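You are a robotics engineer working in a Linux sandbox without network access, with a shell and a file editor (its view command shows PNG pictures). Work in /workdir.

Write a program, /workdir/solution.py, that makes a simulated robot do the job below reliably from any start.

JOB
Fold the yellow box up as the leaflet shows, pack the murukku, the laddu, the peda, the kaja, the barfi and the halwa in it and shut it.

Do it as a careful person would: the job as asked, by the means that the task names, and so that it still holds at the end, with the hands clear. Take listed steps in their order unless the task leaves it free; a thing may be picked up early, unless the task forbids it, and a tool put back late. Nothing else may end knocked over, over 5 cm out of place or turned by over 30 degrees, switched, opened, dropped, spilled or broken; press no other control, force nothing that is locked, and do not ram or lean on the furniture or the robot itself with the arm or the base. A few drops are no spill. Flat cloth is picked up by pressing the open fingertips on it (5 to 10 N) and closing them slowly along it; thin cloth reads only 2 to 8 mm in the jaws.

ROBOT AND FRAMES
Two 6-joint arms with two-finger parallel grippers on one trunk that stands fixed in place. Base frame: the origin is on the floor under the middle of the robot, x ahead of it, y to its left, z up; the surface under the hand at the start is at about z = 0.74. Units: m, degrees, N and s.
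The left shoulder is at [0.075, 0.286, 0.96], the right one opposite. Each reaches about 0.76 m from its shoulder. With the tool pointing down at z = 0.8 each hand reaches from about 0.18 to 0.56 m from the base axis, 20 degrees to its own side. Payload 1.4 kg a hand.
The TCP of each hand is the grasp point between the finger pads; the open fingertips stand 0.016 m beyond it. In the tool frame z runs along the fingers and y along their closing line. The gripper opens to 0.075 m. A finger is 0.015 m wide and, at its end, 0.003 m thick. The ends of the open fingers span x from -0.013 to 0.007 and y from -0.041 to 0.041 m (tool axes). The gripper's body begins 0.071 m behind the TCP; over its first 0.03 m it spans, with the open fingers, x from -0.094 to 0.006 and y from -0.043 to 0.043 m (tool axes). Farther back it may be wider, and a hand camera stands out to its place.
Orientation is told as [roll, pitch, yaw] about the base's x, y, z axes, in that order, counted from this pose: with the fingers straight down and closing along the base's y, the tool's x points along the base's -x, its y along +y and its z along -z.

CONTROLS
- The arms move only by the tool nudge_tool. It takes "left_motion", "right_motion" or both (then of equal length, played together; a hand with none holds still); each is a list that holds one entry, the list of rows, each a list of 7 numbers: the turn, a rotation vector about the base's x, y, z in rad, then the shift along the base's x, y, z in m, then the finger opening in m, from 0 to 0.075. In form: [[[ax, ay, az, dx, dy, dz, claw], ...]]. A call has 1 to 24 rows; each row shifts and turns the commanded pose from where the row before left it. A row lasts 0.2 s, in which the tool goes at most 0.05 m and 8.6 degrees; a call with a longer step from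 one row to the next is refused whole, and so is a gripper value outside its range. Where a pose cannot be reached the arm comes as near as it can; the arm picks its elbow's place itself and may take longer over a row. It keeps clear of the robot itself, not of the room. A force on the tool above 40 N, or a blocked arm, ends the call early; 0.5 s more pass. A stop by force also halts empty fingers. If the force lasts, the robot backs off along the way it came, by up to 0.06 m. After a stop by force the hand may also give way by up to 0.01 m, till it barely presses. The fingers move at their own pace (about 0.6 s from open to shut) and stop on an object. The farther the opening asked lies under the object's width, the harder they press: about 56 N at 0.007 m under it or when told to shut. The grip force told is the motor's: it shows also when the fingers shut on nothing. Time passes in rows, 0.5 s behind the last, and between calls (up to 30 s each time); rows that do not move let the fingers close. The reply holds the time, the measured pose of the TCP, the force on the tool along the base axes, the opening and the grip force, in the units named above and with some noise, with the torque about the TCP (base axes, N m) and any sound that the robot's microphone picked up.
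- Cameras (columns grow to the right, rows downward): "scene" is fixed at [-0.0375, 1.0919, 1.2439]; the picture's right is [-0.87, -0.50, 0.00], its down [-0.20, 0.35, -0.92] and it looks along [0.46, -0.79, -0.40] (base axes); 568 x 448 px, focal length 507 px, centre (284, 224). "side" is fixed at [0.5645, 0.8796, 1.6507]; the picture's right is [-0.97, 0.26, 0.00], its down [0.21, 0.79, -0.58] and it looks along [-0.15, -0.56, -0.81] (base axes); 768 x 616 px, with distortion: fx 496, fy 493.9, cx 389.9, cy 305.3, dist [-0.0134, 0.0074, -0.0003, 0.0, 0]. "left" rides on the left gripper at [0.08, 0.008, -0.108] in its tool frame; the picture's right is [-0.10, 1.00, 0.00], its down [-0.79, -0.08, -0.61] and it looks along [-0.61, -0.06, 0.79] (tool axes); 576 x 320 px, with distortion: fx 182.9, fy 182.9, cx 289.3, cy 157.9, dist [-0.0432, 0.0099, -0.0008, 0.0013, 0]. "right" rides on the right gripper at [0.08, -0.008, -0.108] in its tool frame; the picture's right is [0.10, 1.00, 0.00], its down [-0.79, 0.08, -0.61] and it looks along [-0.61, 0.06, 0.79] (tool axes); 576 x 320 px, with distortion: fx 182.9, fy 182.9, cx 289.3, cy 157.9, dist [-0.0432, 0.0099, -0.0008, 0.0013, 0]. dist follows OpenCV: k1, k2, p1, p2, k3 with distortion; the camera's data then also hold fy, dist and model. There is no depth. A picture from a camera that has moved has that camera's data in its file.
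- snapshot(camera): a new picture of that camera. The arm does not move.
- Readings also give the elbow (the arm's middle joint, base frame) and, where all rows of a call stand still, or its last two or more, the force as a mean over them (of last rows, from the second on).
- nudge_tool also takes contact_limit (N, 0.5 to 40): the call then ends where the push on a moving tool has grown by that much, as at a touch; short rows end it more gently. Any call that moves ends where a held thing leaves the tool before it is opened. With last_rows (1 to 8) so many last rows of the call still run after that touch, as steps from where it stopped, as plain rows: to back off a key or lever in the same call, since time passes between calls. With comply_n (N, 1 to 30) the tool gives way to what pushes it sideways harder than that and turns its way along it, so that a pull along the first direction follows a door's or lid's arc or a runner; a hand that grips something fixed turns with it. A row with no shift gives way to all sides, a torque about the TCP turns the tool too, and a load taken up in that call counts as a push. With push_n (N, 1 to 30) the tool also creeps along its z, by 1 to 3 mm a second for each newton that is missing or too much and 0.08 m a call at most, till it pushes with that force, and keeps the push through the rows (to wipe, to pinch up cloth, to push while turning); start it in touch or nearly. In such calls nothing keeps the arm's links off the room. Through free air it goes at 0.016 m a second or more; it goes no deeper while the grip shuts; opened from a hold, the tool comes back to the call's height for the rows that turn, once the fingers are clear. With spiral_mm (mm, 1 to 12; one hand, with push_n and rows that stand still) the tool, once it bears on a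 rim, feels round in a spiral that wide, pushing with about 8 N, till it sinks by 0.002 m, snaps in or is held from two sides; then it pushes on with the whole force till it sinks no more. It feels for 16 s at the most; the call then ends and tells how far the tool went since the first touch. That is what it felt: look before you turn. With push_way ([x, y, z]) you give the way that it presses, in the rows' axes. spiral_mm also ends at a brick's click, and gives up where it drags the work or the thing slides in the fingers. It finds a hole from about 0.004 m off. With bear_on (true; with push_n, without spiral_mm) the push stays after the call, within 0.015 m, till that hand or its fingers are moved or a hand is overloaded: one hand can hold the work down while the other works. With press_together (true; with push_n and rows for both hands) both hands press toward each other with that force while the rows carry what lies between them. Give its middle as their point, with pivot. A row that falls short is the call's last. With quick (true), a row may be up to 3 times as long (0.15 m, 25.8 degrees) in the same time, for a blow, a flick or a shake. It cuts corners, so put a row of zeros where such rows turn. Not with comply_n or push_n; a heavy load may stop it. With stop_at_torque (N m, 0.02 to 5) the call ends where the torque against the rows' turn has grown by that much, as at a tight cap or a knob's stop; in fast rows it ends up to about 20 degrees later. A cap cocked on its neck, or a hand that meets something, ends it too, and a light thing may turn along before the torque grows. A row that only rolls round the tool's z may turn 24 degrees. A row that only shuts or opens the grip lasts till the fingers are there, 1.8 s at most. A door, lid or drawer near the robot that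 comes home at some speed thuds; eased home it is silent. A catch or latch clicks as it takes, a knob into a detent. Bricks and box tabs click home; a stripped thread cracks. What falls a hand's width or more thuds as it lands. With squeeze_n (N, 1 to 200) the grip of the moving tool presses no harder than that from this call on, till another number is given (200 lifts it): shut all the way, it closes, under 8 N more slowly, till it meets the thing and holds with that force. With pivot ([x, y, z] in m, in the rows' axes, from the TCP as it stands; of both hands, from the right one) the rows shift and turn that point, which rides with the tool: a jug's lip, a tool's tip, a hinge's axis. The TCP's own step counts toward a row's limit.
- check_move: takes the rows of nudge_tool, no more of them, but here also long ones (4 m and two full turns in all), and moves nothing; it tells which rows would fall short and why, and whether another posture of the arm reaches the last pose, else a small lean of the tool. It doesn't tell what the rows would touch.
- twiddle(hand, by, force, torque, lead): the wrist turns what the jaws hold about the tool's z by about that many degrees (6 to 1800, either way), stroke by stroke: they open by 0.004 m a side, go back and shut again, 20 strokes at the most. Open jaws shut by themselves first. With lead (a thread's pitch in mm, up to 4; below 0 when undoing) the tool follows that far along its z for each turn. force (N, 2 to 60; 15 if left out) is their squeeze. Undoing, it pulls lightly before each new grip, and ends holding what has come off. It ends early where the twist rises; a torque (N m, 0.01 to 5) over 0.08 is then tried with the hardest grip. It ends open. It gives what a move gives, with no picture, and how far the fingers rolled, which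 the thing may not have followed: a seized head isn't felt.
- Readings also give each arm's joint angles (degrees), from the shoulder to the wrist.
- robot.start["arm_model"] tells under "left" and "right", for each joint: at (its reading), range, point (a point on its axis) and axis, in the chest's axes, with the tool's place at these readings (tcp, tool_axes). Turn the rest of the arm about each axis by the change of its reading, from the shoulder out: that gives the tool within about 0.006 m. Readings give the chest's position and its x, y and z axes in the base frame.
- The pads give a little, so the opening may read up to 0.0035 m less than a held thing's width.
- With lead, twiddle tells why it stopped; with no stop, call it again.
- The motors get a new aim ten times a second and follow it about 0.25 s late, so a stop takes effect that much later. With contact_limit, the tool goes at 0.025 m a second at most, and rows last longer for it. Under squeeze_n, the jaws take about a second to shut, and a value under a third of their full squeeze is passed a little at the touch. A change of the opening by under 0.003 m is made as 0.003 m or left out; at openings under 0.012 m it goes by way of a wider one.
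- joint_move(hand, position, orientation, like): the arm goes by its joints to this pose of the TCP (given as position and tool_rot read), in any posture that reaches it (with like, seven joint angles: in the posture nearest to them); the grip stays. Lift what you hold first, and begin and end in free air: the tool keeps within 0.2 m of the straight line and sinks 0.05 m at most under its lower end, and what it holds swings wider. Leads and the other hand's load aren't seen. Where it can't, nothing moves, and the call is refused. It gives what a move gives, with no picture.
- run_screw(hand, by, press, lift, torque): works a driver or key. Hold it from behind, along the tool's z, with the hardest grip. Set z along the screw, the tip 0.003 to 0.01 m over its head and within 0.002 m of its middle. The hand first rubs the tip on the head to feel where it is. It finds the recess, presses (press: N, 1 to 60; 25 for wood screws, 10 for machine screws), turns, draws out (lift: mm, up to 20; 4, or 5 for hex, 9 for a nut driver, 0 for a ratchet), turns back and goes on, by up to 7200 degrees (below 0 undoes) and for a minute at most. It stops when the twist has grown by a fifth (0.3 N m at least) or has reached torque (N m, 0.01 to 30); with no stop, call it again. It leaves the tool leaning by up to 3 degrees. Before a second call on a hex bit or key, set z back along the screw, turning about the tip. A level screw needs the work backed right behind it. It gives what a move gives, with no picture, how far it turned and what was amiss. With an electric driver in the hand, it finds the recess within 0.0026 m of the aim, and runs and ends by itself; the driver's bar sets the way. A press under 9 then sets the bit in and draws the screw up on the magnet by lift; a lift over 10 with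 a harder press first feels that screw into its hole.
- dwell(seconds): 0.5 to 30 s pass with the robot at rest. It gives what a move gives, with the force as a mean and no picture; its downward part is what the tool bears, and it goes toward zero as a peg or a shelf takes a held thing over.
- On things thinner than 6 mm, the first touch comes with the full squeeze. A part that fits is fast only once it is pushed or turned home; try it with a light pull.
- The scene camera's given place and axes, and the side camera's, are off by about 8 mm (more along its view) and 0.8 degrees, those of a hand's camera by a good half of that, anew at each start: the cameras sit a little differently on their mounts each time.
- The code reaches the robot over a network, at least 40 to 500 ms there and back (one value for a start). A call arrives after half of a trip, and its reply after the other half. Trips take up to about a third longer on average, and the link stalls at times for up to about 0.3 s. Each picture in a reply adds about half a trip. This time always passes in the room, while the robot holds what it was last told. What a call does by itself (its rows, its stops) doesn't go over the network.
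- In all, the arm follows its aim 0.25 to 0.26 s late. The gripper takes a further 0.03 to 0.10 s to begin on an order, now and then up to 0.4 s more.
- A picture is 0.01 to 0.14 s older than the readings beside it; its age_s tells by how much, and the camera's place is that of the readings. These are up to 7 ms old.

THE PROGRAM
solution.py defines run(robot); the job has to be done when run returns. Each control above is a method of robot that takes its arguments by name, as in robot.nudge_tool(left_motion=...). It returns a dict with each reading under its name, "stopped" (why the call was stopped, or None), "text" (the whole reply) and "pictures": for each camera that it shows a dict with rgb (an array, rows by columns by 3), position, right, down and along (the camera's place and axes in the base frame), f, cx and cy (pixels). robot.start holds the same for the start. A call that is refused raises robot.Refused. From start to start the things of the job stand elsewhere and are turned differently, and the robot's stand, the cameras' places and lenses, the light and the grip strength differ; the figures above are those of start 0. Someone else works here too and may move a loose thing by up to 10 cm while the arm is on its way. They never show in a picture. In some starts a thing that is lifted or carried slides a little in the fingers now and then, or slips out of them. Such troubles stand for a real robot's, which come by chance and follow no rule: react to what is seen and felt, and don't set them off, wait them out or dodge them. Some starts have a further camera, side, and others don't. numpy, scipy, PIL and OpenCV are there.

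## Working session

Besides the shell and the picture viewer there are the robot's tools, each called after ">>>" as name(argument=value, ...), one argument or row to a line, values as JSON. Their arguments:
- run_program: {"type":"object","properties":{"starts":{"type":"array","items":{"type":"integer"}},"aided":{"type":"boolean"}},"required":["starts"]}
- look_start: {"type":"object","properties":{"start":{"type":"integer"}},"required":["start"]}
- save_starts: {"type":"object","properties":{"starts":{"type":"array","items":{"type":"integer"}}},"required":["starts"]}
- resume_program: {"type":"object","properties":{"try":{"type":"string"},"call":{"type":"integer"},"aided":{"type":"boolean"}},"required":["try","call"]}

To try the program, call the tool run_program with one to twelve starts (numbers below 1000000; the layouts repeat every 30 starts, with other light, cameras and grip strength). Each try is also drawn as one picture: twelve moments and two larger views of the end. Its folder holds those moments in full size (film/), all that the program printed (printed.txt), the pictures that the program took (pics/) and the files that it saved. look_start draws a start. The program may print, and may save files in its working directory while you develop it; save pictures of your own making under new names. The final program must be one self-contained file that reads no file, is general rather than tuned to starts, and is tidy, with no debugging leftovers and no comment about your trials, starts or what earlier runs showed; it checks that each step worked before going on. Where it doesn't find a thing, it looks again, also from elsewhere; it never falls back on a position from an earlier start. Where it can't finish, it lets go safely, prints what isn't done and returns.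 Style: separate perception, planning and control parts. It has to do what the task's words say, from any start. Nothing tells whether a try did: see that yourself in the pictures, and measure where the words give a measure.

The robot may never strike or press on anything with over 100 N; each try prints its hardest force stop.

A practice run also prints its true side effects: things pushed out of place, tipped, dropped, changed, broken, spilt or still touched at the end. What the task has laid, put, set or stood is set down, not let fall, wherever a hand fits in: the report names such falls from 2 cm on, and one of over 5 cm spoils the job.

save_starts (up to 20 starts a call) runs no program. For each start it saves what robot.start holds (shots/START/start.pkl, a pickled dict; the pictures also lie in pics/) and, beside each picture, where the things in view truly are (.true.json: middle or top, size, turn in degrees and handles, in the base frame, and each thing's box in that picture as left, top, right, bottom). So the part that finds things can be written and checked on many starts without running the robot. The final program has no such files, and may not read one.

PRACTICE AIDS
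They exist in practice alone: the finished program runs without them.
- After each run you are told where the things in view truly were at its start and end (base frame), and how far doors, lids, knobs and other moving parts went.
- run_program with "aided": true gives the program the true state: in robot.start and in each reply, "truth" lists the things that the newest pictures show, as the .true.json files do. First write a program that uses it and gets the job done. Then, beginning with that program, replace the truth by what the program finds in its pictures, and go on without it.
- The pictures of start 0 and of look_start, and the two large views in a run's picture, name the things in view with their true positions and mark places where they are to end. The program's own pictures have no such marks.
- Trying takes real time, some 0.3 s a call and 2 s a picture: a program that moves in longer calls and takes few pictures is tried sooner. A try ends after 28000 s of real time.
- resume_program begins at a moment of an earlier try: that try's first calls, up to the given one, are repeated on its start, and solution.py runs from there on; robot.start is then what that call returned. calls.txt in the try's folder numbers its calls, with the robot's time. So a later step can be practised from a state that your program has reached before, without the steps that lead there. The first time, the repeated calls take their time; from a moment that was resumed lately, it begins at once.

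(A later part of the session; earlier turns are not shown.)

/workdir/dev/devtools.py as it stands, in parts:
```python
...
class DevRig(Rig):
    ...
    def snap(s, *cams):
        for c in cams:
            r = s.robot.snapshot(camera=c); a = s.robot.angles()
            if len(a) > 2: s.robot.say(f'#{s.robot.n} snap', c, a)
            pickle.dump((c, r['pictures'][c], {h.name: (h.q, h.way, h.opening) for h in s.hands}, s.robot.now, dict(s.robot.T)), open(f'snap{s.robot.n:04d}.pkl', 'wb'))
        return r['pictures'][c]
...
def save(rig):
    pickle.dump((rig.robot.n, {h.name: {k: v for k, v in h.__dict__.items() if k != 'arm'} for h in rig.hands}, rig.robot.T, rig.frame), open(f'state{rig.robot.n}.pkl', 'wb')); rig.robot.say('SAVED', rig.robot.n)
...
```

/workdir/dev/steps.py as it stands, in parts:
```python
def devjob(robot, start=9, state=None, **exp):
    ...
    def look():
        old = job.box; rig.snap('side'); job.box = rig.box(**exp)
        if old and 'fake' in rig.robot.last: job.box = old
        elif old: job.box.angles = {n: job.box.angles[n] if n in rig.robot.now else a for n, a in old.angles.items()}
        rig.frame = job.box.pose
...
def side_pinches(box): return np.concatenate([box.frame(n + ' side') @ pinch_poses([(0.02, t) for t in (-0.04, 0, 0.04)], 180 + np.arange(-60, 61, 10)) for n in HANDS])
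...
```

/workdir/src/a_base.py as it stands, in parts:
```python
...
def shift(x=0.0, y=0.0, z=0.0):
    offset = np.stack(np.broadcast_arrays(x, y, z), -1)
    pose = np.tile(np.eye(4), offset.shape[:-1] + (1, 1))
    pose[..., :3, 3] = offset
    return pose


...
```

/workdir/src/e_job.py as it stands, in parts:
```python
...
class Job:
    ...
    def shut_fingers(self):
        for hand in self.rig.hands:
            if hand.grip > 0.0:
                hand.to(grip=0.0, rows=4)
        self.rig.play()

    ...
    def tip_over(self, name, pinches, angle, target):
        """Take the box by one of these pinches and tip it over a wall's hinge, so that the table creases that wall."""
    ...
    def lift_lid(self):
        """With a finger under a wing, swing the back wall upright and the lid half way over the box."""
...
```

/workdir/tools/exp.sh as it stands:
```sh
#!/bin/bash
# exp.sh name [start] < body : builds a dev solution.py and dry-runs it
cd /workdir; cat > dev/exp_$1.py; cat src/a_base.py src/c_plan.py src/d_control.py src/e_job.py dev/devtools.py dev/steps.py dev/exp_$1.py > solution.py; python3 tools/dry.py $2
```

```bash
cd /workdir && cat src/e_job.py
```

```text
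# ======================================================================== the job

HOLD = 14.0         # N with which one hand holds the floor down


class Job:
    def __init__(self, rig):
        self.rig = rig
        self.box = None
        self.room = []

    def blocks(self, without=()):
        return self.room + panel_blocks(self.box, without)

    def follow(self, hand, poses, ways, extra, push, most, step, grips=None):
        """Push a flap along a path, feeling out the force that it takes. Gives the index that was reached."""
        points = poses[:, :3, 3]
        along = np.r_[0.0, np.cumsum(norm(np.diff(points, axis=0)))]
        reached, stalls = 0, 0
        for _ in range(int(3 * along[-1] / step) + 6):
            if along[reached] > along[-1] - 0.003 or stalls > 1:
                break
            aim = min(np.searchsorted(along, along[reached] + step), len(points) - 1)
            hand.to(poses[aim], None if grips is None else grips[aim], extra[aim] + push * ways[aim], rows=3)
            self.rig.tag = f'{aim}/{len(points) - 1} t{push:.1f}'  # DEV
            self.rig.play()
            off = norm(points - hand.tip())
            if off.min() > 0.025:
                break
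            stalls = stalls + (push >= most) if along[off.argmin()] < along[reached] + 0.002 else 0
            reached = off.argmin()
            push = np.clip(push + 130.0 * (along[aim] - along[reached]), 0.0, most)
        return reached

    def bent_to(self, hand, name):
        """The angle of a flap on whose outer face the shut fingers press."""
        corners = apply(inverse(self.box.frame(name, 0.0)) @ hand.pose(), [(x, y, 0.0) for x in (-0.006, 0.006) for y in (-0.004, 0.004)])
        return (bearing(corners[:, 0], corners[:, 2]) + np.degrees(CARD / 2 / norm(corners[:, ::2]))).max()

    def shut_fingers(self):
        for hand in self.rig.hands:
            if hand.grip > 0.0:
                hand.to(grip=0.0, rows=4)
        self.rig.play()

    def slide(self, target, spots):
        """Slide the box to another pose under the fingertips of both hands."""
        rig, options = self.rig, []
        moves = between(self.box.pose, target, 0.008, 2.0) @ inverse(self.box.pose)
        for hand in rig.hands:
            poses, costs = press_poses(self.box.pose, np.array(spots) * [1, hand.side])
            free = Options(hand, poses[:, None], costs, self.blocks(), keep=400)
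            paths = np.concatenate([free.paths, moves[-1] @ free.paths], 1)
            options.append(Options(hand, paths, 1.0 - free.scores, self.room))
        chosen = best_pair([options[::-1]], "slide the box")
        rig.bring({hand: shift(z=0.06) @ path[0] for hand, path in chosen}, self.blocks())
        for hand, path in chosen:
            hand.to(shift(z=0.012) @ path[0], rows=3).to(path[0], rows=3).to(force=-7.0 * Z, rows=3)
            for move in moves:
                hand.to(move @ path[0], force=2.6 * unit((path[1] - path[0])[:3, 3]) - 7.0 * Z)
        rig.play()
        for hand, path in chosen:
            hand.to(force=-7.0 * Z, rows=3).to(rows=2).to(shift(z=0.07) @ path[1], step=0.015)
        rig.play()
        self.box.pose = target

    def carry(self, target):
        """Squeeze the sides upright between both hands and move the box along the table."""
        rig, options = self.rig, []
        moves = between(self.box.pose, target, 0.012, 3.0) @ inverse(self.box.pose)
        ahead, left, yaw = grid((0, 12, 24, 34), (8, 16, 24), (-60, -30, 0, 30, 60))
        for hand in rig.hands:
            inward = -hand.side * self.box.pose[:3, 1]
            axes = self.box.pose @ leaning(ahead, -hand.side * left, yaw)
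            touch = placed(axes, apply(self.box.pose, [0.0, hand.side * 0.098, 0.036]) - bulge(axes, inward) * inward)
            paths = np.stack([shift(*(-0.03 * inward)) @ touch, touch, moves[-1] @ touch], 1)
            options.append(Options(hand, paths, 1.0 + axes[:, 2, 2], self.room))
        chosen = best_pair([options], "move the box")
        rig.bring({hand: shift(z=0.04) @ path[0] for hand, path in chosen}, self.blocks())
        for hand, (aside, touch, _) in chosen:
            squeeze = 3.5 * unit((touch - aside)[:3, 3])
            hand.to(aside, step=0.015).to(touch, rows=4).to(force=squeeze, rows=3)
            for move in moves:
                hand.to(move @ touch, force=squeeze)
        rig.play()
        for hand, (aside, _, end) in chosen:
            hand.to(end, rows=3).to(moves[-1] @ aside, rows=3).to(shift(z=0.05) @ moves[-1] @ aside)
        rig.play()
        self.box.pose = target

    def hold_and_reach(self, paths, costs, grips, forces, touched, spots, task, box=None):
        """Choose a hand and one of the paths for it, and have the other hand hold the floor down meanwhile."""
        rig = self.rig
        holds, awkward = press_poses(self.box.pose, spots)
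        (worker, path), (helper, (hold,)) = best_pair(
            [(Options(hand, paths, costs, self.room + panel_blocks(box or self.box, touched), grips, forces),
              Options(rig.other(hand), holds[:, None], awkward, self.room + panel_blocks(box or self.box), force=-HOLD * Z)) for hand in rig.hands], task)
        for hand, grip in ((worker, np.ravel(grips)[0]), (helper, 0.0)):
            if hand.grip != grip:
                hand.to(grip=grip, rows=3)
        rig.play()
        rig.robot.say('PLAN', task, worker.name, round(best_pair.log[0], 2), [(o.numbers[k], round(o.scores[k], 2)) for o, k in best_pair.log[1]], 'gap', (best_pair.log[1][0][0].postures[best_pair.log[1][0][1]].slack_to(best_pair.log[1][1][0].postures[best_pair.log[1][1][1]]) * 1000).round(), 'hold', (inverse(self.box.pose) @ hold)[:3, 2:].T.round(2).tolist())  # DEV
        rig.bring({helper: shift(z=0.06) @ hold, worker: shift(z=0.0 if box else 0.06) @ path[0]}, self.blocks())
        helper.to(shift(z=0.012) @ hold, rows=3).to(shift(z=-0.003) @ hold, rows=4).to(rows=1)
        helper.to(force=-3.0 * Z, rows=2).to(force=-HOLD * Z, rows=4)
        rig.play()
        return worker, helper, path

    def let_go(self, helper):
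        helper.to(force=-5.0 * Z, rows=2).to(rows=2).to(shift(z=0.06) @ helper.goal(), step=0.015)
        self.rig.play()

    def raise_side(self, name):
        """Ratchet a side up by its edge, then crease it so far over that it springs back to upright."""
        rig, side = self.rig, 1 if name == "left side" else -1
        out = self.box.frame(name, 0.0)[:3, 0]

        def stroke(axes, first, last):
            angles = np.arange(first, last + 0.5)
            depth = min(0.0515 * np.sin(np.radians(first)), 0.015)
            flap = self.box.frame(name, angles)
            points = apply(flap, [0.0515, side * 0.03, -CARD / 2]) - depth * np.where(angles[:, None] < 90, Z, flap[:, :3, 0])
            inward = np.interp(angles, (10, 25, 50, 80, 100), (11.0, 9.0, 4.0, 2.0, 0.5)) if depth > 0.003 else np.full(len(angles), 16.0)
            ways = flap[:, :3, 2] * np.minimum(1.0, (angles - first) / (12 + 0.6 * first))[:, None]
            return placed(axes, points + 0.004 * out + bulge(axes, -Z) * Z), ways, -inward[:, None] * flap[:, :3, 0]

        ahead = np.arange(0.0, 41.0, 5.0)
        paths, ways, extra = stroke((self.box.pose @ leaning(ahead, -2.0 * side))[:, None], 0.0, 140.0)
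        paths[:, 0, :3, 3] += 0.008 * out
        worker, helper, path = self.hold_and_reach(paths, ahead / 60, 0.0, 6.0 * ways + extra * np.linspace(1, 0, len(extra))[:, None] ** 2, (name,),
                                                   [(u, -side * 0.025) for u in (-0.06, -0.03, 0.0)], "raise the " + name)
        for _ in range(6):
            first = self.box.angles[name]
            last = 24.0 + 3.0 * first if first < 17.0 else 152.0
            poses, ways, extra = stroke(path[0], first, last)
            aside, down = shift(*(0.008 * out)), -5.0 * Z * (first < 5.0)
            worker.to(aside @ poses[0], step=0.008).to(force=down, rows=2)
            worker.to(poses[0], force=extra[0] / 4 + down, rows=2).to(force=extra[0] + down, rows=3)
            helper.to(force=extra[0] * [-0.5, -0.5, 0.0] - HOLD * Z, rows=len(worker.rows))
            rig.play()
            reached = self.follow(worker, poses, ways, extra, 6.0 if last < 90 else 5.0, 9.0 if last < 90 else 7.0, 0.011 if last < 90 else 0.014)
            if first + reached > 90.0:
                for push in np.arange(9.0, 20.0, 2.0):
                    if self.bent_to(worker, name) > 147.5:
                        break
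                    worker.to(poses[-1], force=push * ways[-1], rows=2)
                    rig.tag = f'{self.bent_to(worker, name):.0f} crease {push:.1f}'  # DEV
                    rig.play()
                for k in np.linspace(reached, max(0, int(70 - first)), 5).astype(int):
                    worker.to(poses[k])
                worker.to(aside @ aside @ worker.goal())
            else:
                worker.to(placed(poses[0], [*(poses[0, :2, 3] + 0.016 * out[:2]), poses[reached, 2, 3]]), rows=5)
            helper.to(force=-HOLD * Z, rows=4)
            rig.play()
            self.box.angles[name] = max(first, 0.6 * (first + reached - 12.0))
            if self.box.angles[name] > 70.0:
                break
        worker.to(shift(z=0.04) @ worker.goal())
        self.let_go(helper)

    def fold_ear(self, name):
        """Sweep an ear round, far enough for it to spring back to nearly a right angle.

        The finger leans outward and so pushes low down; a push near the top would tip the side in and jam the ear.
        """
        rig, side = self.rig, 1 if name.startswith("left") else -1
        angles = np.arange(self.box.angles[name] - 16.0, 145.0, 4.0)
        flap = self.box.frame(name, angles)
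        ways = flap[:, :3, 2]
        ahead, left, yaw = grid((0, 12, 24, 34), (6, 12, 18, 24, 30), range(-150, 151, 25))
        axes = (self.box.pose @ leaning(ahead, -side * left, yaw))[:, None]
        heights = np.interp(angles, (5, 100), (0.009, 0.026)) * np.sign(flap[0, 2, 1])
        points = (flap @ shift(np.interp(angles, (40, 90), (0.053, 0.044)), heights, -CARD / 2))[:, :3, 3]
        paths = placed(axes, points - np.maximum(bulge(axes, ways), bulge(axes, ways, 0.022)) * ways * [1, 1, 0])
        overhang = (bulge(axes, ways * [1, 1, 0], 0.04) - bulge(axes, ways * [1, 1, 0]))[:, (angles > 0) & (angles < 40), 0].max(1, initial=-1.0)
        worker, helper, path = self.hold_and_reach(
            paths, np.where(overhang < -0.001, 3.0 * (1.0 + axes[:, 0, 2, 2]), np.inf), 0.0, 2.0 * ways, (name, Box.PARENT[name]),
            [(u, -side * v) for u in (-0.06, -0.02, 0.02, 0.06) for v in (0.02, 0.05)], "fold the " + name)
        worker.to(path[0], step=0.012)
        rig.play()
        reached = self.follow(worker, path, ways, 0.0 * ways, 1.5, 4.0, 0.022)
        for k in np.linspace(reached, max(0, reached - 20), 5).astype(int):
            worker.to(path[k])
        worker.to(shift(z=0.065) @ worker.goal(), step=0.015)
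        rig.play()
        self.let_go(helper)
        self.box.angles[name] = 78.0

    def tip_over(self, name, pinches, angle, target):
        """Take the box by one of these pinches and tip it over a wall's hinge, so that the table creases that wall."""
        rig, options = self.rig, []
        hinge = self.box.frame(name, 0.0)
        moves = np.r_[hinge @ turn(Y, np.linspace(0.0, angle, 11)) @ inverse(hinge), [target @ inverse(self.box.pose)]]
        for hand in rig.hands:
            free = Options(hand, pinches[:, None] @ shift(z=np.array([0.0, -0.06])), np.zeros(len(pinches)), self.blocks(), 0.034)
            options.append(Options(hand, moves @ free.paths[:, :1], 0.5 * (3.0 + free.paths[:, 0, 2, 2]) - free.scores, self.room, force=-6.0 * Z))
        hand, path = best_one(options, "tip the box")
        rig.robot.say('PLAN tip', hand.name, best_one.log, (inverse(self.box.pose) @ path[0])[:3].T.round(2).tolist())  # DEV
        hand.to(grip=0.034, rows=2)
        rig.play()
        rig.bring({rig.other(hand): rig.parked(rig.other(hand)), hand: path[0] @ shift(z=-0.06)}, self.blocks())
        hand.to(path[0], step=0.012).to(rows=1).to(grip=0.0, rows=5)
        rig.play(squeeze_n=25.0)
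        hand.to(force=-6.0 * Z, rows=2)
        for pose in path[1:-1]:
            hand.to(pose, force=-6.0 * Z, rows=2)
        rig.play()
        rig.snap('side')  # DEV
        for pose in path[-3::-1]:
            hand.to(pose, force=-4.0 * Z)
        hand.to(rows=2).to(path[-1], step=0.015).to(rows=2).to(grip=0.034, rows=3).to(path[-1] @ shift(z=-0.06), step=0.015)
        rig.play()
        self.box.pose = target
        self.box.angles[name] = 0.6 * (angle - 12.0)

    def lift_lid(self):
        """With a finger under a wing, swing the back wall upright and the lid half way over the box."""
        rig, start = self.rig, self.box.angles["back wall"] + self.box.angles["lid"]

        def course(totals):
            lid = np.interp(totals, (start, max(start + 25.0, 101.0), 130.0), (self.box.angles["lid"], max(10.0, self.box.angles["lid"] + 9.0), 39.0))
            return self.box.folded({"back wall": totals - lid, "lid": lid})

        def stroke(axes, side, totals):
            lid = course(totals).frame("lid")
            edge = lid[:, :3, 3] + 0.095 * lid[:, :3, 0] + 0.135 * side * lid[:, :3, 1]
            return placed(axes, edge - 0.008 * lid[:, :3, 2] + 0.033 * axes[..., :3, 2]), lid[:, :3, 2]

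        side, ahead, left, yaw = grid((-1, 1), (0, 8, 16, 24, 32), (45, 55, 65, 75), (-20, 0, 20))
        axes = (self.box.pose @ leaning(0.0, -side * left) @ turn(-Y, ahead) @ turn(Z, yaw))[:, None]
        totals = np.r_[start - 9.0, np.linspace(start - 9.0, 130.0, 9)]
        paths, ways = stroke(axes, side[:, None, None], totals)
        paths[:, 0] = paths[:, 0] @ shift(z=-0.06)
        worker, helper, path = self.hold_and_reach(
            paths, (ahead + 75 - left) / 70, 0.0, 2.0 * ways, ("left wing", "right wing"),
            [(u, v) for u in (-0.058, -0.04) for v in (-0.055, -0.04, -0.02, 0.02, 0.04, 0.055)], "lift the lid", course(np.maximum(totals, start)))
        worker.to(path[1], step=0.012)
        rig.play()
        poses, ways = stroke(path[1], np.sign((inverse(self.box.pose) @ path[1])[1, 3]), np.arange(start - 9.0, 130.5))
        reached = self.follow(worker, poses, ways, 0.0 * ways, 1.5, 3.0, 0.04)
        for k in range(reached, max(0, int(72.0 - start)), -8):
            worker.to(poses[k])
        worker.to(worker.goal() @ shift(z=-0.06), step=0.015)
        rig.play()
        self.let_go(helper)
        self.box.angles |= {"back wall": 53.0, "lid": 23.0}

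    def bites(self, name, spots, slants, last, give=0.0):
        """Paths on which wide jaws take a lid's flap askew, shut on it, twist it and let it go again.

        Gives the paths, their costs, the openings along them and the box as it is meanwhile.
        """
        first, rest = self.box.angles[name], 0.6 * last - 3.0
        paths, costs, pinches = [], [], pinch_poses([(0.016, t) for t in spots], 180.0 + np.array(slants))
        back = give * np.array([0, 0, 0, 0, 1, 2, 3, 4, 2, 0, 0, 0]) / 4
        box = self.box.folded({hinge: self.box.angles[hinge] - share * back for hinge, share in (("back wall", 0.65), ("lid", 0.35))})
        for skew in (25.0, 35.0, 45.0, 55.0):
            angles = np.r_[[first + skew] * 3, np.linspace(first + skew, last, 5), (last + rest) / 2, [rest] * 3]
            depth = 0.043 * (np.cos(np.radians(skew)) - 1.0)
            aside = (0.043 * np.sin(np.radians(skew)) + (0.016 + depth) * np.tan(np.radians(skew))) / 2
            offsets = shift(np.r_[[depth] * 3, np.zeros(9)], 0.0, np.r_[[-aside] * 3, np.zeros(9)])
            paths.append(box.frame(name, angles) @ offsets @ pinches[:, None] @ shift(z=np.r_[-0.05, np.zeros(10), -0.045]))
            costs.append(np.full(len(pinches), (skew / 70.0) ** 2) + 0.5 * (1.0 + pinches[:, 0, 2]))
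        grips = np.r_[0.064, 0.064, 0.026, np.zeros(7), 0.026, 0.026]
        return np.concatenate(paths), np.concatenate(costs), grips, box

    def twist(self, chosen, grips):
        for part in (range(1, 2), range(2, 4), range(4, 8), range(8, 12)):
            for (hand, path), k in itertools.product(chosen, part):
                hand.to(path[k], grips[k], rows=4)
            self.rig.play(2, squeeze_n=35.0)
            self.rig.snap(chosen[0][0].name, 'side')  # DEV

    def crease_wings(self):
        """Fold both wings in at once, so that neither hand turns the box."""
        rig, options = self.rig, []
        for hand in rig.hands:
            name = hand.name + " wing"
            paths, costs, grips, _ = self.bites(name, -hand.side * np.array([0.09, 0.115]), -hand.side * np.arange(-20, 51, 10), 100.0)
            options.append(Options(hand, paths, costs, self.blocks((name, "lid")), grips))
            hand.to(grip=grips[0], rows=3)
        chosen = best_pair([options], "crease the wings")
        rig.play()
        rig.bring({hand: path[0] for hand, path in chosen}, self.blocks())
        self.twist(chosen, grips)
        self.box.angles |= {"left wing": 57.0, "right wing": 57.0}

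    def crease_tuck(self):
        paths, costs, grips, box = self.bites("tuck flap", (-0.04, 0.0, 0.04), np.arange(-60, 61, 15), 115.0, 25.0)
        worker, helper, path = self.hold_and_reach(
            paths, costs, grips, np.zeros(3), ("tuck flap", "lid"),
            [(u, v) for u in (-0.05, -0.01, 0.03) for v in (-0.06, -0.02, 0.02, 0.06)], "crease the tuck flap", box)
        self.twist([(worker, path)], grips)
        self.let_go(helper)
        self.box.angles["tuck flap"] = 66.0

    def front_stroke(self, axes, keys, depth):
        """The far finger's way on the inner wall, with the way of its push, its further force and the opening.

        Each key holds the angles of the front wall, the wall top and the inner wall, the force along the card,
        the shares of the push that go across the card and straight down, and the opening.
        """
        pose, totals = self.box.pose, np.array(keys)[:, :3].sum(1)
        angles = np.arange(totals[0], totals[-1] + 0.5)
        wall, top, inner, inward, normal, down, grips = (np.interp(angles, totals, column) for column in zip(*keys))
        flap = self.box.folded({"front wall": wall, "wall top": top, "inner wall": inner}).frame("inner wall")
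        across = (inverse(pose) @ axes)[..., 1, 3:]
        points = (apply(flap, [0.05, 0.0, -CARD / 2]) + 0.003 * (np.abs(across) > 0.036) * flap[:, :3, 0] + across * pose[:3, 1]
                  - depth * np.where(angles[:, None] < 90, Z, flap[:, :3, 0])
                  - (grips / 2 + np.interp(angles, (170, 190), (0.004, 0.0)))[:, None] * pose[:3, 0])
        return (placed(axes, points + bulge(axes, -Z) * Z), normal[:, None] * flap[:, :3, 2] - down[:, None] * Z,
                -inward[:, None] * flap[:, :3, 0], grips)

    def roll_front(self):
        """Raise the front wall by its free edge, roll that over the ears and pinch it home."""
        rig = self.rig
        over = [(90, 78, 13, 0, 0, 2, 0.06), (90, 90, 30, 0, 0, 2, 0.046), (90, 90, 57, 0, 0, 2, 0.033)]
        left, yaw, across = grid((-4, 0, 4), (-90, 90), (-0.054, -0.024, 0.0, 0.024, 0.054))
        paths, ways, extra, grips = self.front_stroke((self.box.pose @ shift(y=across) @ leaning(2.0, left, yaw))[:, None],
                                                      [(0, 0, 0, 0, 0, 0, 0), (91, 14, 13, 1, 2, 0, 0)] + over, 0.0)
        paths[:, 0, :3, 3] -= 0.012 * self.box.pose[:3, 0]
        paths[:, 200:, 2, 3] += 0.012
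        worker, helper, path = self.hold_and_reach(
            paths, np.abs(left) / 12 + np.abs(across), grips, 3.5 * ways + extra,
            ("front wall", "wall top", "inner wall", "left front ear", "right front ear"),
            [(u, v) for u in (-0.02, 0.02) for v in (-0.065, -0.045, -0.025, 0.025, 0.045, 0.065)], "roll the front wall")
        for _ in range(4):
            wall, top, inner = (self.box.angles[name] for name in ("front wall", "wall top", "inner wall"))
            if top > 25.0:
                keys, push, most, step = [(wall, top, inner, 0, 0, 0, 0.062), (88, top + 12, inner + 6, 0, 1.5, 0, 0.06)] + over, 2.0, 4.5, 0.014
            elif wall > 9.0:
                keys, push, most, step = [(wall, top, inner, 7, 0, 0, 0), (wall + 20, top + 7, 7, 4, 1, 0, 0), (85, top + 8, 7, 1, 1, 0, 0),
                                          (91, top + 14, 13, 1, 1.5, 0, 0), (91, 50, 13, 1, 2, 0, 0.04)] + over, 2.0, 4.5, 0.015
            else:
                keys, push, most, step = [(wall, top, inner, 8, 0, 0, 0), (wall + 13, 10, 9, 8, 1, 0, 0), (25 + 3 * wall, 10, 9, 7 - wall / 2, 1, 0, 0)], 2.0, 4.0, 0.016
            poses, ways, extra, grips = self.front_stroke(path[0], keys, min(0.108 * np.sin(np.radians(wall)), 0.016))
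            ahead = self.box.pose[:3, 0]
            aside, down = shift(*(-0.012 * ahead)), -6.0 * Z * (wall < 2.0)
            worker.to(aside @ poses[0], grips[0], step=0.01).to(force=down, rows=2)
            worker.to(poses[0], force=extra[0] / 2 + down, rows=2).to(force=extra[0] + down, rows=3)
            helper.to(force=extra[0] * [-0.4, -0.4, 0.0] - HOLD * Z, rows=len(worker.rows))
            rig.play()
            if wall > 9: save(rig)  # DEV
            reached = self.follow(worker, poses, ways, extra, push, most, step, grips)
            if wall > 9.0 and reached > len(poses) - 25:
                break
            for k in range(reached, 70, -15) if top > 25.0 or wall > 9.0 else ():
                worker.to(poses[k], grips[k])
            worker.to(placed(poses[0], [*(poses[0, :2, 3] - 0.016 * ahead[:2]), poses[:reached + 1, 2, 3].max()]), rows=5)
            helper.to(force=-HOLD * Z, rows=4)
            rig.play()
            self.box.angles["front wall"] = max(wall, 0.6 * (min(wall + reached, 115) - 33.0))
            self.box.angles["wall top"] = max(top, 0.6 * (wall + reached - 122.0))
            self.look()
        rig.snap(helper.name); save(rig)  # DEV
        self.pinch_home(worker)
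        self.let_go(helper)

    def pinch_home(self, worker):
        rig = self.rig
        place = apply(inverse(self.box.pose), worker.goal()[:3, 3])
        worker.to(placed(worker.goal(), apply(self.box.pose, [-0.083, place[1], 0.02])), 0.0, -2.0 * Z, rows=5)
        rig.play(3, squeeze_n=16.0)
        worker.to(rows=2).to(grip=0.04, rows=3).to(shift(z=0.07) @ worker.goal(), step=0.015)
        rig.play()
```

```bash
cd /workdir && cat dev/exp_18.py dev/exp_19.py; cat tools/feas.py tools/dry.py; cat dev/exp_9.py dev/exp_15.py dev/exp_16.py
```

```text
@guarded
def run(robot):
    job, rig = devjob(robot, state='032_start9/state215.pkl'); L, R = rig.hands
    B = job.box.pose; G = L.goal()
    def P(u, z, a=0): return placed(B @ turn(-Y, a) @ inverse(B) @ G, apply(B, [u / 1000, 0.054, z / 1000]))
    L.to(P(-77, 11), 0.03, -4.0 * Z, rows=4); go(rig, 'low')
    L.to(P(-81, 11), 0.0, -2.0 * Z, rows=5); go(rig, 's16', rest=3, squeeze_n=16.0)
    L.to(grip=0.0, rows=4); go(rig, 's30', squeeze_n=30.0)
    for a in (5, 10, 15):
        L.to(P(-81, 11, a), rows=4); go(rig, f'a{a}')
        if L.opening < 0.012: break
    for f in (40, 50, 60, 80):
        if L.opening < 0.012: break
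        L.to(P(-82, 11, 8), rows=4); go(rig, f's{f}', squeeze_n=float(f))
    L.to(P(-83, 11, 0), rows=4); go(rig, 'a0')
    L.to(P(-83, 11, -5), rows=4); go(rig, 'a-5')
    rig.snap('right'); save(rig)
    L.to(P(-83, 11, 0), rows=2).to(grip=0.016, rows=3); go(rig, 'open16')
    L.to(grip=0.04, rows=3).to(shift(z=0.07) @ L.goal(), step=0.015); rig.play()
    job.let_go(R); job.look(); rig.snap('right'); save(rig)
@guarded
def run(robot):
    job, rig = devjob(robot, state='034_start9/state233.pkl'); L, R = rig.hands
"""offline feasibility helper: gives job with the box placed anywhere"""
import sys; sys.argv=['x','9']
exec(open('/workdir/tools/dry.py').read().split("os.makedirs")[0])
os.chdir('/tmp/dry'); F=Fake(); globals().update(S); print=builtins.print
def fresh(x,y,yaw=0,tray_y=None,**ang):
    job,rig=devjob(F,state='034_start9/state233.pkl')
    for b in job.room: b.into=b.into@shift(y=-0.138-(y-0.275 if tray_y is None else tray_y))
    job.box.pose=shift(x,y,.74)@turn(Z,yaw)
    for n in Box.PARENT:
        k=''.join(w[0] for w in n.split())
        if k in ang: job.box.angles[n]=ang[k]
    for h in rig.hands: h.q=h.arm.solve(rig.parked(h)); h.restart(); h.grip=0.
    return job,rig
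def attempt(f):
    best_pair.log=best_one.log=None
    try: f()
    except Failure as e: return 'X'+('' if 'room' in str(e) else ':'+str(e)[:14])
    return f'{best_pair.log[0]:.1f}{best_pair.log[1][0][0].hand.name[0]}' if best_pair.log else f'{best_one.log[0]:.2f}'
_init=Options.__init__; seen_opts=[]
def _spy(s,hand,paths,costs,blocks,*a,**k):
    _init(s,hand,paths,costs,blocks,*a,**k); q=hand.arm.solve(paths[:,::max(1,paths.shape[1]//19)]); r=hand.arm.room(q).min(1) if len(q) else np.array([-99.])
    j=np.minimum(q-hand.arm.limits[:,0],hand.arm.limits[:,1]-q)[r.argmax()] if len(q) else np.zeros((1,6))
    seen_opts.append(f"{hand.name[0]}{(r>3).sum()}/{len(s.scores)}"+(f"(j{j.min(0).argmin()+1}@{j.min(1).argmin()}:{r.max():.0f})" if r.max()<=3 else ''))
Options.__init__=_spy
def why(f):
    seen_opts.clear(); return attempt(f)+' '+' '.join(seen_opts)
def explain(k=0, top=4):
    """what limits the k-th Options built last"""
    hand,paths,costs,blocks,a,kw=built[k]; n=paths.shape[1]; some=np.arange(n) if n<20 else np.linspace(0,n-1,9).round().astype(int)
    opening=a[0] if a else kw.get('opening',0.); force=a[1] if len(a)>1 else kw.get('force',np.zeros(3))
    q=hand.arm.solve(paths[:,some]); ok=np.flatnonzero((hand.arm.room(q).min(1)>3)&np.isfinite(costs))
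    if not len(ok): return print('none reached')
    P=Postures(hand.arm,q[ok],np.broadcast_to(opening,n)[some],np.broadcast_to(force,(n,3))[some]); s=P.slack(blocks).min(1)
    for i in np.argsort(-s)[:top]:
        p=P[i]; g={'base':p.slack([])}|{f'b{j}{(b.half*2000).round().astype(int).tolist()}':b.gaps(p.true).min(-1) for j,b in enumerate(blocks)}|{'room':(p.room-3)/1000,'stand':STAND.gaps(p.told[...,:-12,:]).min(-1)-.012}
        print('  ',hand.name,ok[i],[f'{n}@{v.argmin()}:{v.min()*1000:.0f}' for n,v in sorted(g.items(),key=lambda e:e[1].min())[:3]])
built=[]
def _spy2(s,hand,paths,costs,blocks,*a,**k): built.append((hand,paths,costs,blocks,a,k)); _spy(s,hand,paths,costs,blocks,*a,**k)
Options.__init__=_spy2
def why(f):
    seen_opts.clear(); built.clear(); return attempt(f)+' '+' '.join(seen_opts)
"""dry run of a dev solution against a perfect fake robot: shows reach problems and crashes"""
import sys,os,pickle,builtins
sys.path.insert(0,'/workdir/tools'); from rect import truth
S={}; exec(compile(open('/workdir/solution.py').read(),'/workdir/solution.py','exec'),S); np=S['np']; Rot=S['Rotation']
s=int(sys.argv[1]) if len(sys.argv)>1 else 9
class Fake:
    Refused=RuntimeError
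    def __init__(f):
        f.start=pickle.load(open(f'/workdir/shots/{s}/start.pkl','rb')); f.n=0
        if 'state=' not in open('/workdir/solution.py').read().split('def run(robot)')[-1]: f.start['truth']=list(truth(s).values())
    def snapshot(f,camera): return {'pictures':{camera:{}}}
    def nudge_tool(f,**kw): f.n+=1; return {'stopped':None,'t':0,'left_moment':0,'right_moment':0,'fake':1}
read=S['Hand'].read
def rd(h,r):
    if 'fake' in r: h.q=h.aim; h.opening=h.grip
    else: read(h,r)
S['Hand'].read=rd
seen=[]; 
def pr(*a,**k):
    if 'file' in k: return builtins.print(*a,**k)
    if len(seen)<14 and (F.n,a[:2]) not in seen: seen.append((F.n,a[:2])); builtins.print(F.n,*a)
S['print']=pr
os.makedirs('/tmp/dry',exist_ok=True); os.chdir('/tmp/dry'); F=Fake(); S['run'](F); print('calls',F.n)
@guarded
def run(robot):
    job, rig = devjob(robot); L, R = rig.hands; job.shut_fingers()
    y = float(os.environ.get('BY', 0.145))
    if 'BY' in os.environ:
        job.box.pose = shift(0.36, y, 0.74)
        for b in job.room: b.into = b.into @ shift(y=0.145 - y)
    job.slide(shift(0.36, y, 0.74), [(-0.04, 0.12), (0.02, 0.12)]); job.look()
    for n in ('right side', 'left side'): job.raise_side(n); job.look()
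    save(rig)
    for n in ('right front ear', 'left front ear', 'right back ear', 'left back ear'): job.fold_ear(n); job.look()
    save(rig)
    job.slide(shift(0.425, y - 0.02, 0.74), [(u, 0.05) for u in (-0.06, -0.02, 0.02, 0.06)]); job.look(); save(rig)
    job.roll_front(); job.look(); save(rig)
@guarded
def run(robot):
    job, rig = devjob(robot, state='019_start9/state64.pkl'); L, R = rig.hands; job.look()
    for n in ('right side', 'left side'): job.raise_side(n); job.look()
    save(rig)
    for n in ('right back ear', 'left back ear', 'right front ear', 'left front ear'):
        if n == 'right front ear': job.slide(shift(0.46, 0.13, 0.74), [(u, 0.05) for u in (-0.06, -0.02, 0.02, 0.06)]); job.look(); save(rig)
        job.fold_ear(n); job.look()
    save(rig)
    job.roll_front(); job.look(); save(rig)
@guarded
def run(robot):
    job, rig = devjob(robot, state='030_start9/state145.pkl'); L, R = rig.hands
    for n in ('right front ear', 'left front ear'):
        job.fold_ear(n); job.look()
    save(rig)
    job.carry(shift(0.45, 0.13, 0.74)); job.look(); save(rig)
    job.roll_front(); job.look(); save(rig)
```

```bash
cd /workdir && tools/exp.sh 20 <<'E'
@guarded
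def run(robot):
    job, rig = devjob(robot, state='034_start9/state233.pkl'); L, R = rig.hands
    job.tip_over('back wall', side_pinches(job.box), 48.0, shift(0.36, 0.14, 0.74)); job.look(); rig.snap('scene'); save(rig)
    job.shut_fingers()
    job.lift_lid(); job.look(); rig.snap('scene', 'left', 'right'); save(rig)
E
cut -c1-200 /tmp/dry/log.txt | grep -E "PLAN|SAVED"
```

```text
calls 22
PLAN tip left (np.float64(0.43538443380294445), np.int64(13)) [[-0.64, -0.01, -0.77], [0.0, 1.0, -0.01], [0.77, -0.01, -0.64], [0.0, 0.1, 0.02]]
SAVED 244
PLAN lift the lid right 1.42 [(np.int64(28), np.float64(0.44)), (np.int64(2058), np.float64(-0.02))] gap [186. 175. 159. 143. 125. 101.  78.  56.  46.  45.] hold [[0.67, 0.0, -0.74], [-0.04, -0.05, 0.
SAVED 262
```

>>> resume_program(
  try="034_start9",
  call=233,
  aided=true,
)

```text
start 9: the program ran to its end; ended at 498 s after 9 calls; force stops 0; side effects: none; picture: runs/035_start9/film.png
truly, at the start (base frame, m): yellow box middle [0.363, 0.128, 0.741], turned -82.0 degrees; murukku middle [0.351, -0.092, 0.753], turned -106.0 degrees; yellow box inside top [0.364, 0.128, 0.743], turned -82.0 degrees; laddu middle [0.349, -0.181, 0.761], turned -99.0 degrees; peda middle [0.437, -0.093, 0.753], turned -92.0 degrees; kaja middle [0.435, -0.183, 0.753], turned -85.0 degrees; barfi middle [0.523, -0.095, 0.753], turned -78.0 degrees; halwa middle [0.521, -0.185, 0.754], turned -71.0 degrees; yellow box right front ear middle [0.267, -0.008, 0.741], turned to -0.0 degrees (shut 90.0, open 0.0); yellow box front wall middle [0.251, 0.113, 0.741], turned to -0.0 degrees (shut 90.0, open 0.0); yellow box wall top middle [0.223, 0.109, 0.741], turned to -0.0 degrees (shut 90.0, open 0.0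); yellow box inner wall middle [0.195, 0.105, 0.741], turned to -0.0 degrees (shut 90.0, open 0.0); yellow box right side middle [0.379, 0.006, 0.741], turned to 0.0 degrees (shut 90.0, open 0.0); pink tray middle [0.436, -0.138, 0.747], turned -91.0 degrees; dishcloth middle [0.356, -0.447, 0.759], its own corners [[0.314, -0.424, 0.741], [0.311, -0.503, 0.747], [0.453, -0.494, 0.742], [0.5, -0.372, 0.741]], 27% lying open; yellow box left front ear middle [0.235, 0.234, 0.741], turned to -0.0 degrees (shut 90.0, open 0.0)
truly, at the end (base frame, m): yellow box middle [0.366, 0.14, 0.742], turned -89.0 degrees; murukku middle [0.351, -0.092, 0.753], turned -106.0 degrees; yellow box inside top [0.367, 0.14, 0.743], turned -89.0 degrees; laddu middle [0.349, -0.181, 0.761], turned -99.0 degrees; peda middle [0.437, -0.093, 0.753], turned -92.0 degrees; kaja middle [0.435, -0.183, 0.753], turned -85.0 degrees; barfi middle [0.523, -0.095, 0.753], turned -78.0 degrees; halwa middle [0.521, -0.185, 0.754], turned -71.0 degrees; yellow box left side middle [0.364, 0.237, 0.767], turned to 89.5 degrees (shut 90.0, open 0.0); yellow box wall top middle [0.282, 0.139, 0.793], turned to 79.5 degrees (shut 90.0, open 0.0); yellow box inner wall middle [0.286, 0.139, 0.769], turned to 99.5 degrees (shut 90.0, open 0.0); yellow box front wall middle [0.279, 0.139, 0.767], turned to 89.5 degrees (shut 90.0, open 0.0); yellow box left back ear middle [0.458, 0.211, 0.767], turned to 70.1 degrees (shut 90.0, open 0.0); yellow box back wall middle [0.478, 0.142, 0.742], turned to -0.0 degrees (shut 90.0, open 0.0); yellow box right side middle [0.367, 0.043, 0.767], turned to 89.0 degrees (shut 90.0, open 0.0); yellow box right back ear middle [0.453, 0.073, 0.767], turned to 84.8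 degrees (shut 90.0, open 0.0)
truly, parts that move: yellow box right front ear turns from 90 (shut) to 0 (open) degrees: -0 at the start, -0 to -0 on the way, -0 at the end; yellow box front wall turns from 90 (shut) to 0 (open) degrees: -0 at the start, -0 to 90.5 on the way, 89.5 at the end; yellow box wall top turns from 90 (shut) to 0 (open) degrees: -0 at the start, -0 to 97.4 on the way, 79.5 at the end; yellow box inner wall turns from 90 (shut) to 0 (open) degrees: -0 at the start, -0 to 106.3 on the way, 99.5 at the end; yellow box right side turns from 90 (shut) to 0 (open) degrees: 0 at the start, 0 to 90 on the way, 89 at the end; yellow box left front ear turns from 90 (shut) to 0 (open) degrees: -0 at the start, -0 to -0 on the way, -0 at the end; yellow box right back ear turns from 90 (shut) to 0 (open) degrees: 85.1 at the start, 84.8 to 85.1 on the way, 84.8 at the end; yellow box left side turns from 90 (shut) to 0 (open) degrees: 90.1 at the start, 88.4 to 90.1 on the way, 89.5 at the end
FAIL ["left hand out of reach, approached as far as the arm can: row 2 (row 2: the arm would meet the robot's body; short by 0.015 m and 0.0 degrees)"]
```

```bash
cd /workdir && cat runs/035_start9/log.txt | cut -c1-200; tools/mont.py last side,scene -c 2 -w 700; ls runs/035_start9/pics
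```

```text
PLAN tip left (np.float64(0.43538443380294445), np.int64(13)) [[-0.64, -0.01, -0.77], [0.0, 1.0, -0.01], [0.77, -0.01, -0.64], [0.0, 0.1, 0.02]]
#234 tip_over l -80,54,81 e 2,2,2 0d F -0,-1,-0 g34 | 440,130,1 y-3 t0 fw=90 iw=100 lbe=70 ls=89 rbe=85 rs=89 wt=80 
#235 bring r -123,-517,210 e -1,1,-1 1d F 1,-1,1 g0 |  
#237 bring l -46,97,60 e 2,0,-0 0d F -1,0,2 g34 |  
#238 tip_over l -0,97,21 e 4,-1,3 1d F -2,-1,1 g2/27N | 440,128,1 y-3 t0 
#239 tip_over l 44,97,79 e 14,-4,-8 3d F -3,-0,2 g2/27N | 486,122,50 y-4 t26 bw=11.9 lbe=71 ls=88 
283_right.json
283_right.png
291_side.json
291_side.pngTraceback (most recent call last):
  File "/workdir/tools/mont.py", line 18, in <module>
    cv2.imwrite(f'/workdir/view/{a.o}.png',np.vstack(rows)); print(run,len(fs))
                                           ~~~~~~~~~^^^^^^
    return _nx.concatenate(arrs, 0, dtype=dtype, casting=casting)
           ~~~~~~~~~~~~~~~^^^^^^^^^^^^^^^^^^^^^^^^^^^^^^^^^^^^^^^
ValueError: need at least one array to concatenate
```

View /workdir/view/a.png

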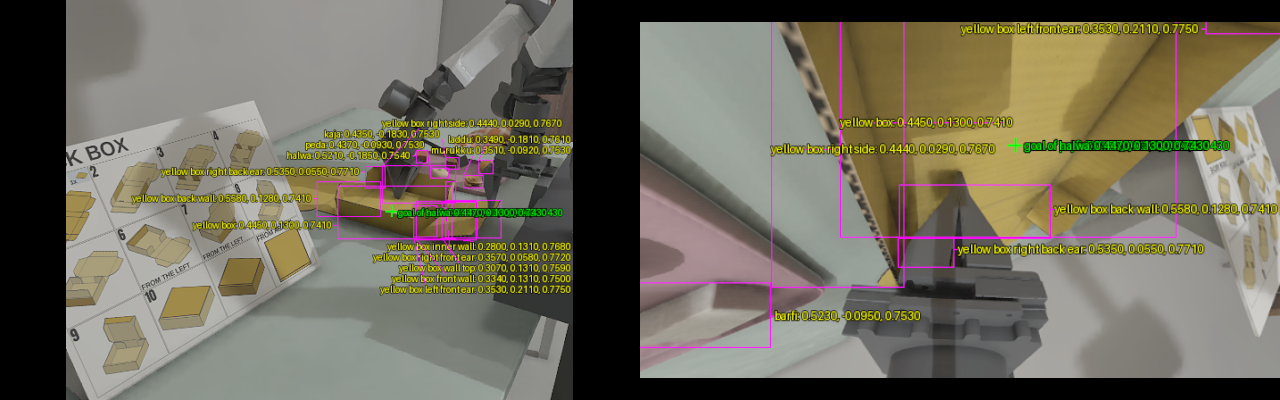

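```bash
cd /workdir && ls runs/035_start9 runs/035_start9/* | head -60; cat runs/035_start9/log.txt | tail -4 | cut -c1-200; cat runs/035_start9/calls.txt | tail -12 | cut -c1-150; cat tools/mont.py
```

```text
runs/035_start9/calls.txt
runs/035_start9/data.pkl
runs/035_start9/film.png
runs/035_start9/log.txt
runs/035_start9/printed.txt
runs/035_start9/snap0240.pkl
runs/035_start9/solution.py

runs/035_start9:
calls.txt
data.pkl
film
film.png
log.txt
pics
printed.txt
snap0240.pkl
solution.py

runs/035_start9/film:
00_436s.png
01_436s.png
02_459s.png
03_459s.png
04_459s.png
05_459s.png
06_485s.png
07_485s.png
08_485s.png
09_485s.png
10_498s.png
11_498s.png

runs/035_start9/pics:
283_right.json
283_right.png
291_side.json
291_side.png
#235 bring r -123,-517,210 e -1,1,-1 1d F 1,-1,1 g0 |  
#237 bring l -46,97,60 e 2,0,-0 0d F -1,0,2 g34 |  
#238 tip_over l -0,97,21 e 4,-1,3 1d F -2,-1,1 g2/27N | 440,128,1 y-3 t0 
#239 tip_over l 44,97,79 e 14,-4,-8 3d F -3,-0,2 g2/27N | 486,122,50 y-4 t26 bw=11.9 lbe=71 ls=88 
231 466.7 s nudge_tool
232 467.0 s snapshot
233 467.4 s snapshot
234 468.9 s nudge_tool
235 473.1 s nudge_tool
236 478.6 s nudge_tool
237 479.6 s nudge_tool
238 484.6 s nudge_tool
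239 490.1 s nudge_tool
240 490.3 s snapshot
241 496.4 s nudge_tool
242 497.5 s nudge_tool
#!/usr/bin/env python3
"""mont.py [run|last] glob-or-indices... [-c cols] [-w width] [-crop x0,y0,x1,y1] [-s a:b:c]: montage of a run's pictures -> view/a.png"""
import sys,glob,cv2,numpy as np,os,argparse
ap=argparse.ArgumentParser(); ap.add_argument('run'); ap.add_argument('pat',nargs='+'); ap.add_argument('-c',type=int,default=3); ap.add_argument('-w',type=int,default=480); ap.add_argument('-crop'); ap.add_argument('-s',default=':'); ap.add_argument('-o',default='a')
a=ap.parse_args()
run=sorted(glob.glob('/workdir/runs/*'))[-1] if a.run=='last' else sorted(glob.glob('/workdir/runs/'+a.run+('' if 'start' in a.run else '*')))[0]
fs=[f for p in a.pat for f in sorted(glob.glob(f'{run}/{p}' if '/' in p else f'{run}/pics/*{p}*.png'))]
fs=eval(f'fs[{a.s}]') if ':' in a.s else [fs[int(i)] for i in a.s.split(',')]
ims=[]
for f in fs:
    im=cv2.imread(f)
    if a.crop: x0,y0,x1,y1=map(int,a.crop.split(',')); im=im[y0:y1,x0:x1]
    im=cv2.resize(im,(a.w,int(a.w*im.shape[0]/im.shape[1])),interpolation=cv2.INTER_CUBIC if a.w>im.shape[1] else cv2.INTER_AREA)
    im=(255*(im/255.)**0.7).astype(np.uint8); cv2.putText(im,os.path.basename(f)[:-4],(3,14),0,0.5,(0,0,255),1); ims.append(im)
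rows=[]
for i in range(0,len(ims),a.c):
    r=ims[i:i+a.c]; H=max(m.shape[0] for m in r); r=[np.pad(m,((0,H-m.shape[0]),(0,0),(0,0))) for m in r]; r+= [r[0]*0]*(a.c-len(r)); rows.append(np.hstack(r))
cv2.imwrite(f'/workdir/view/{a.o}.png',np.vstack(rows)); print(run,len(fs))
```

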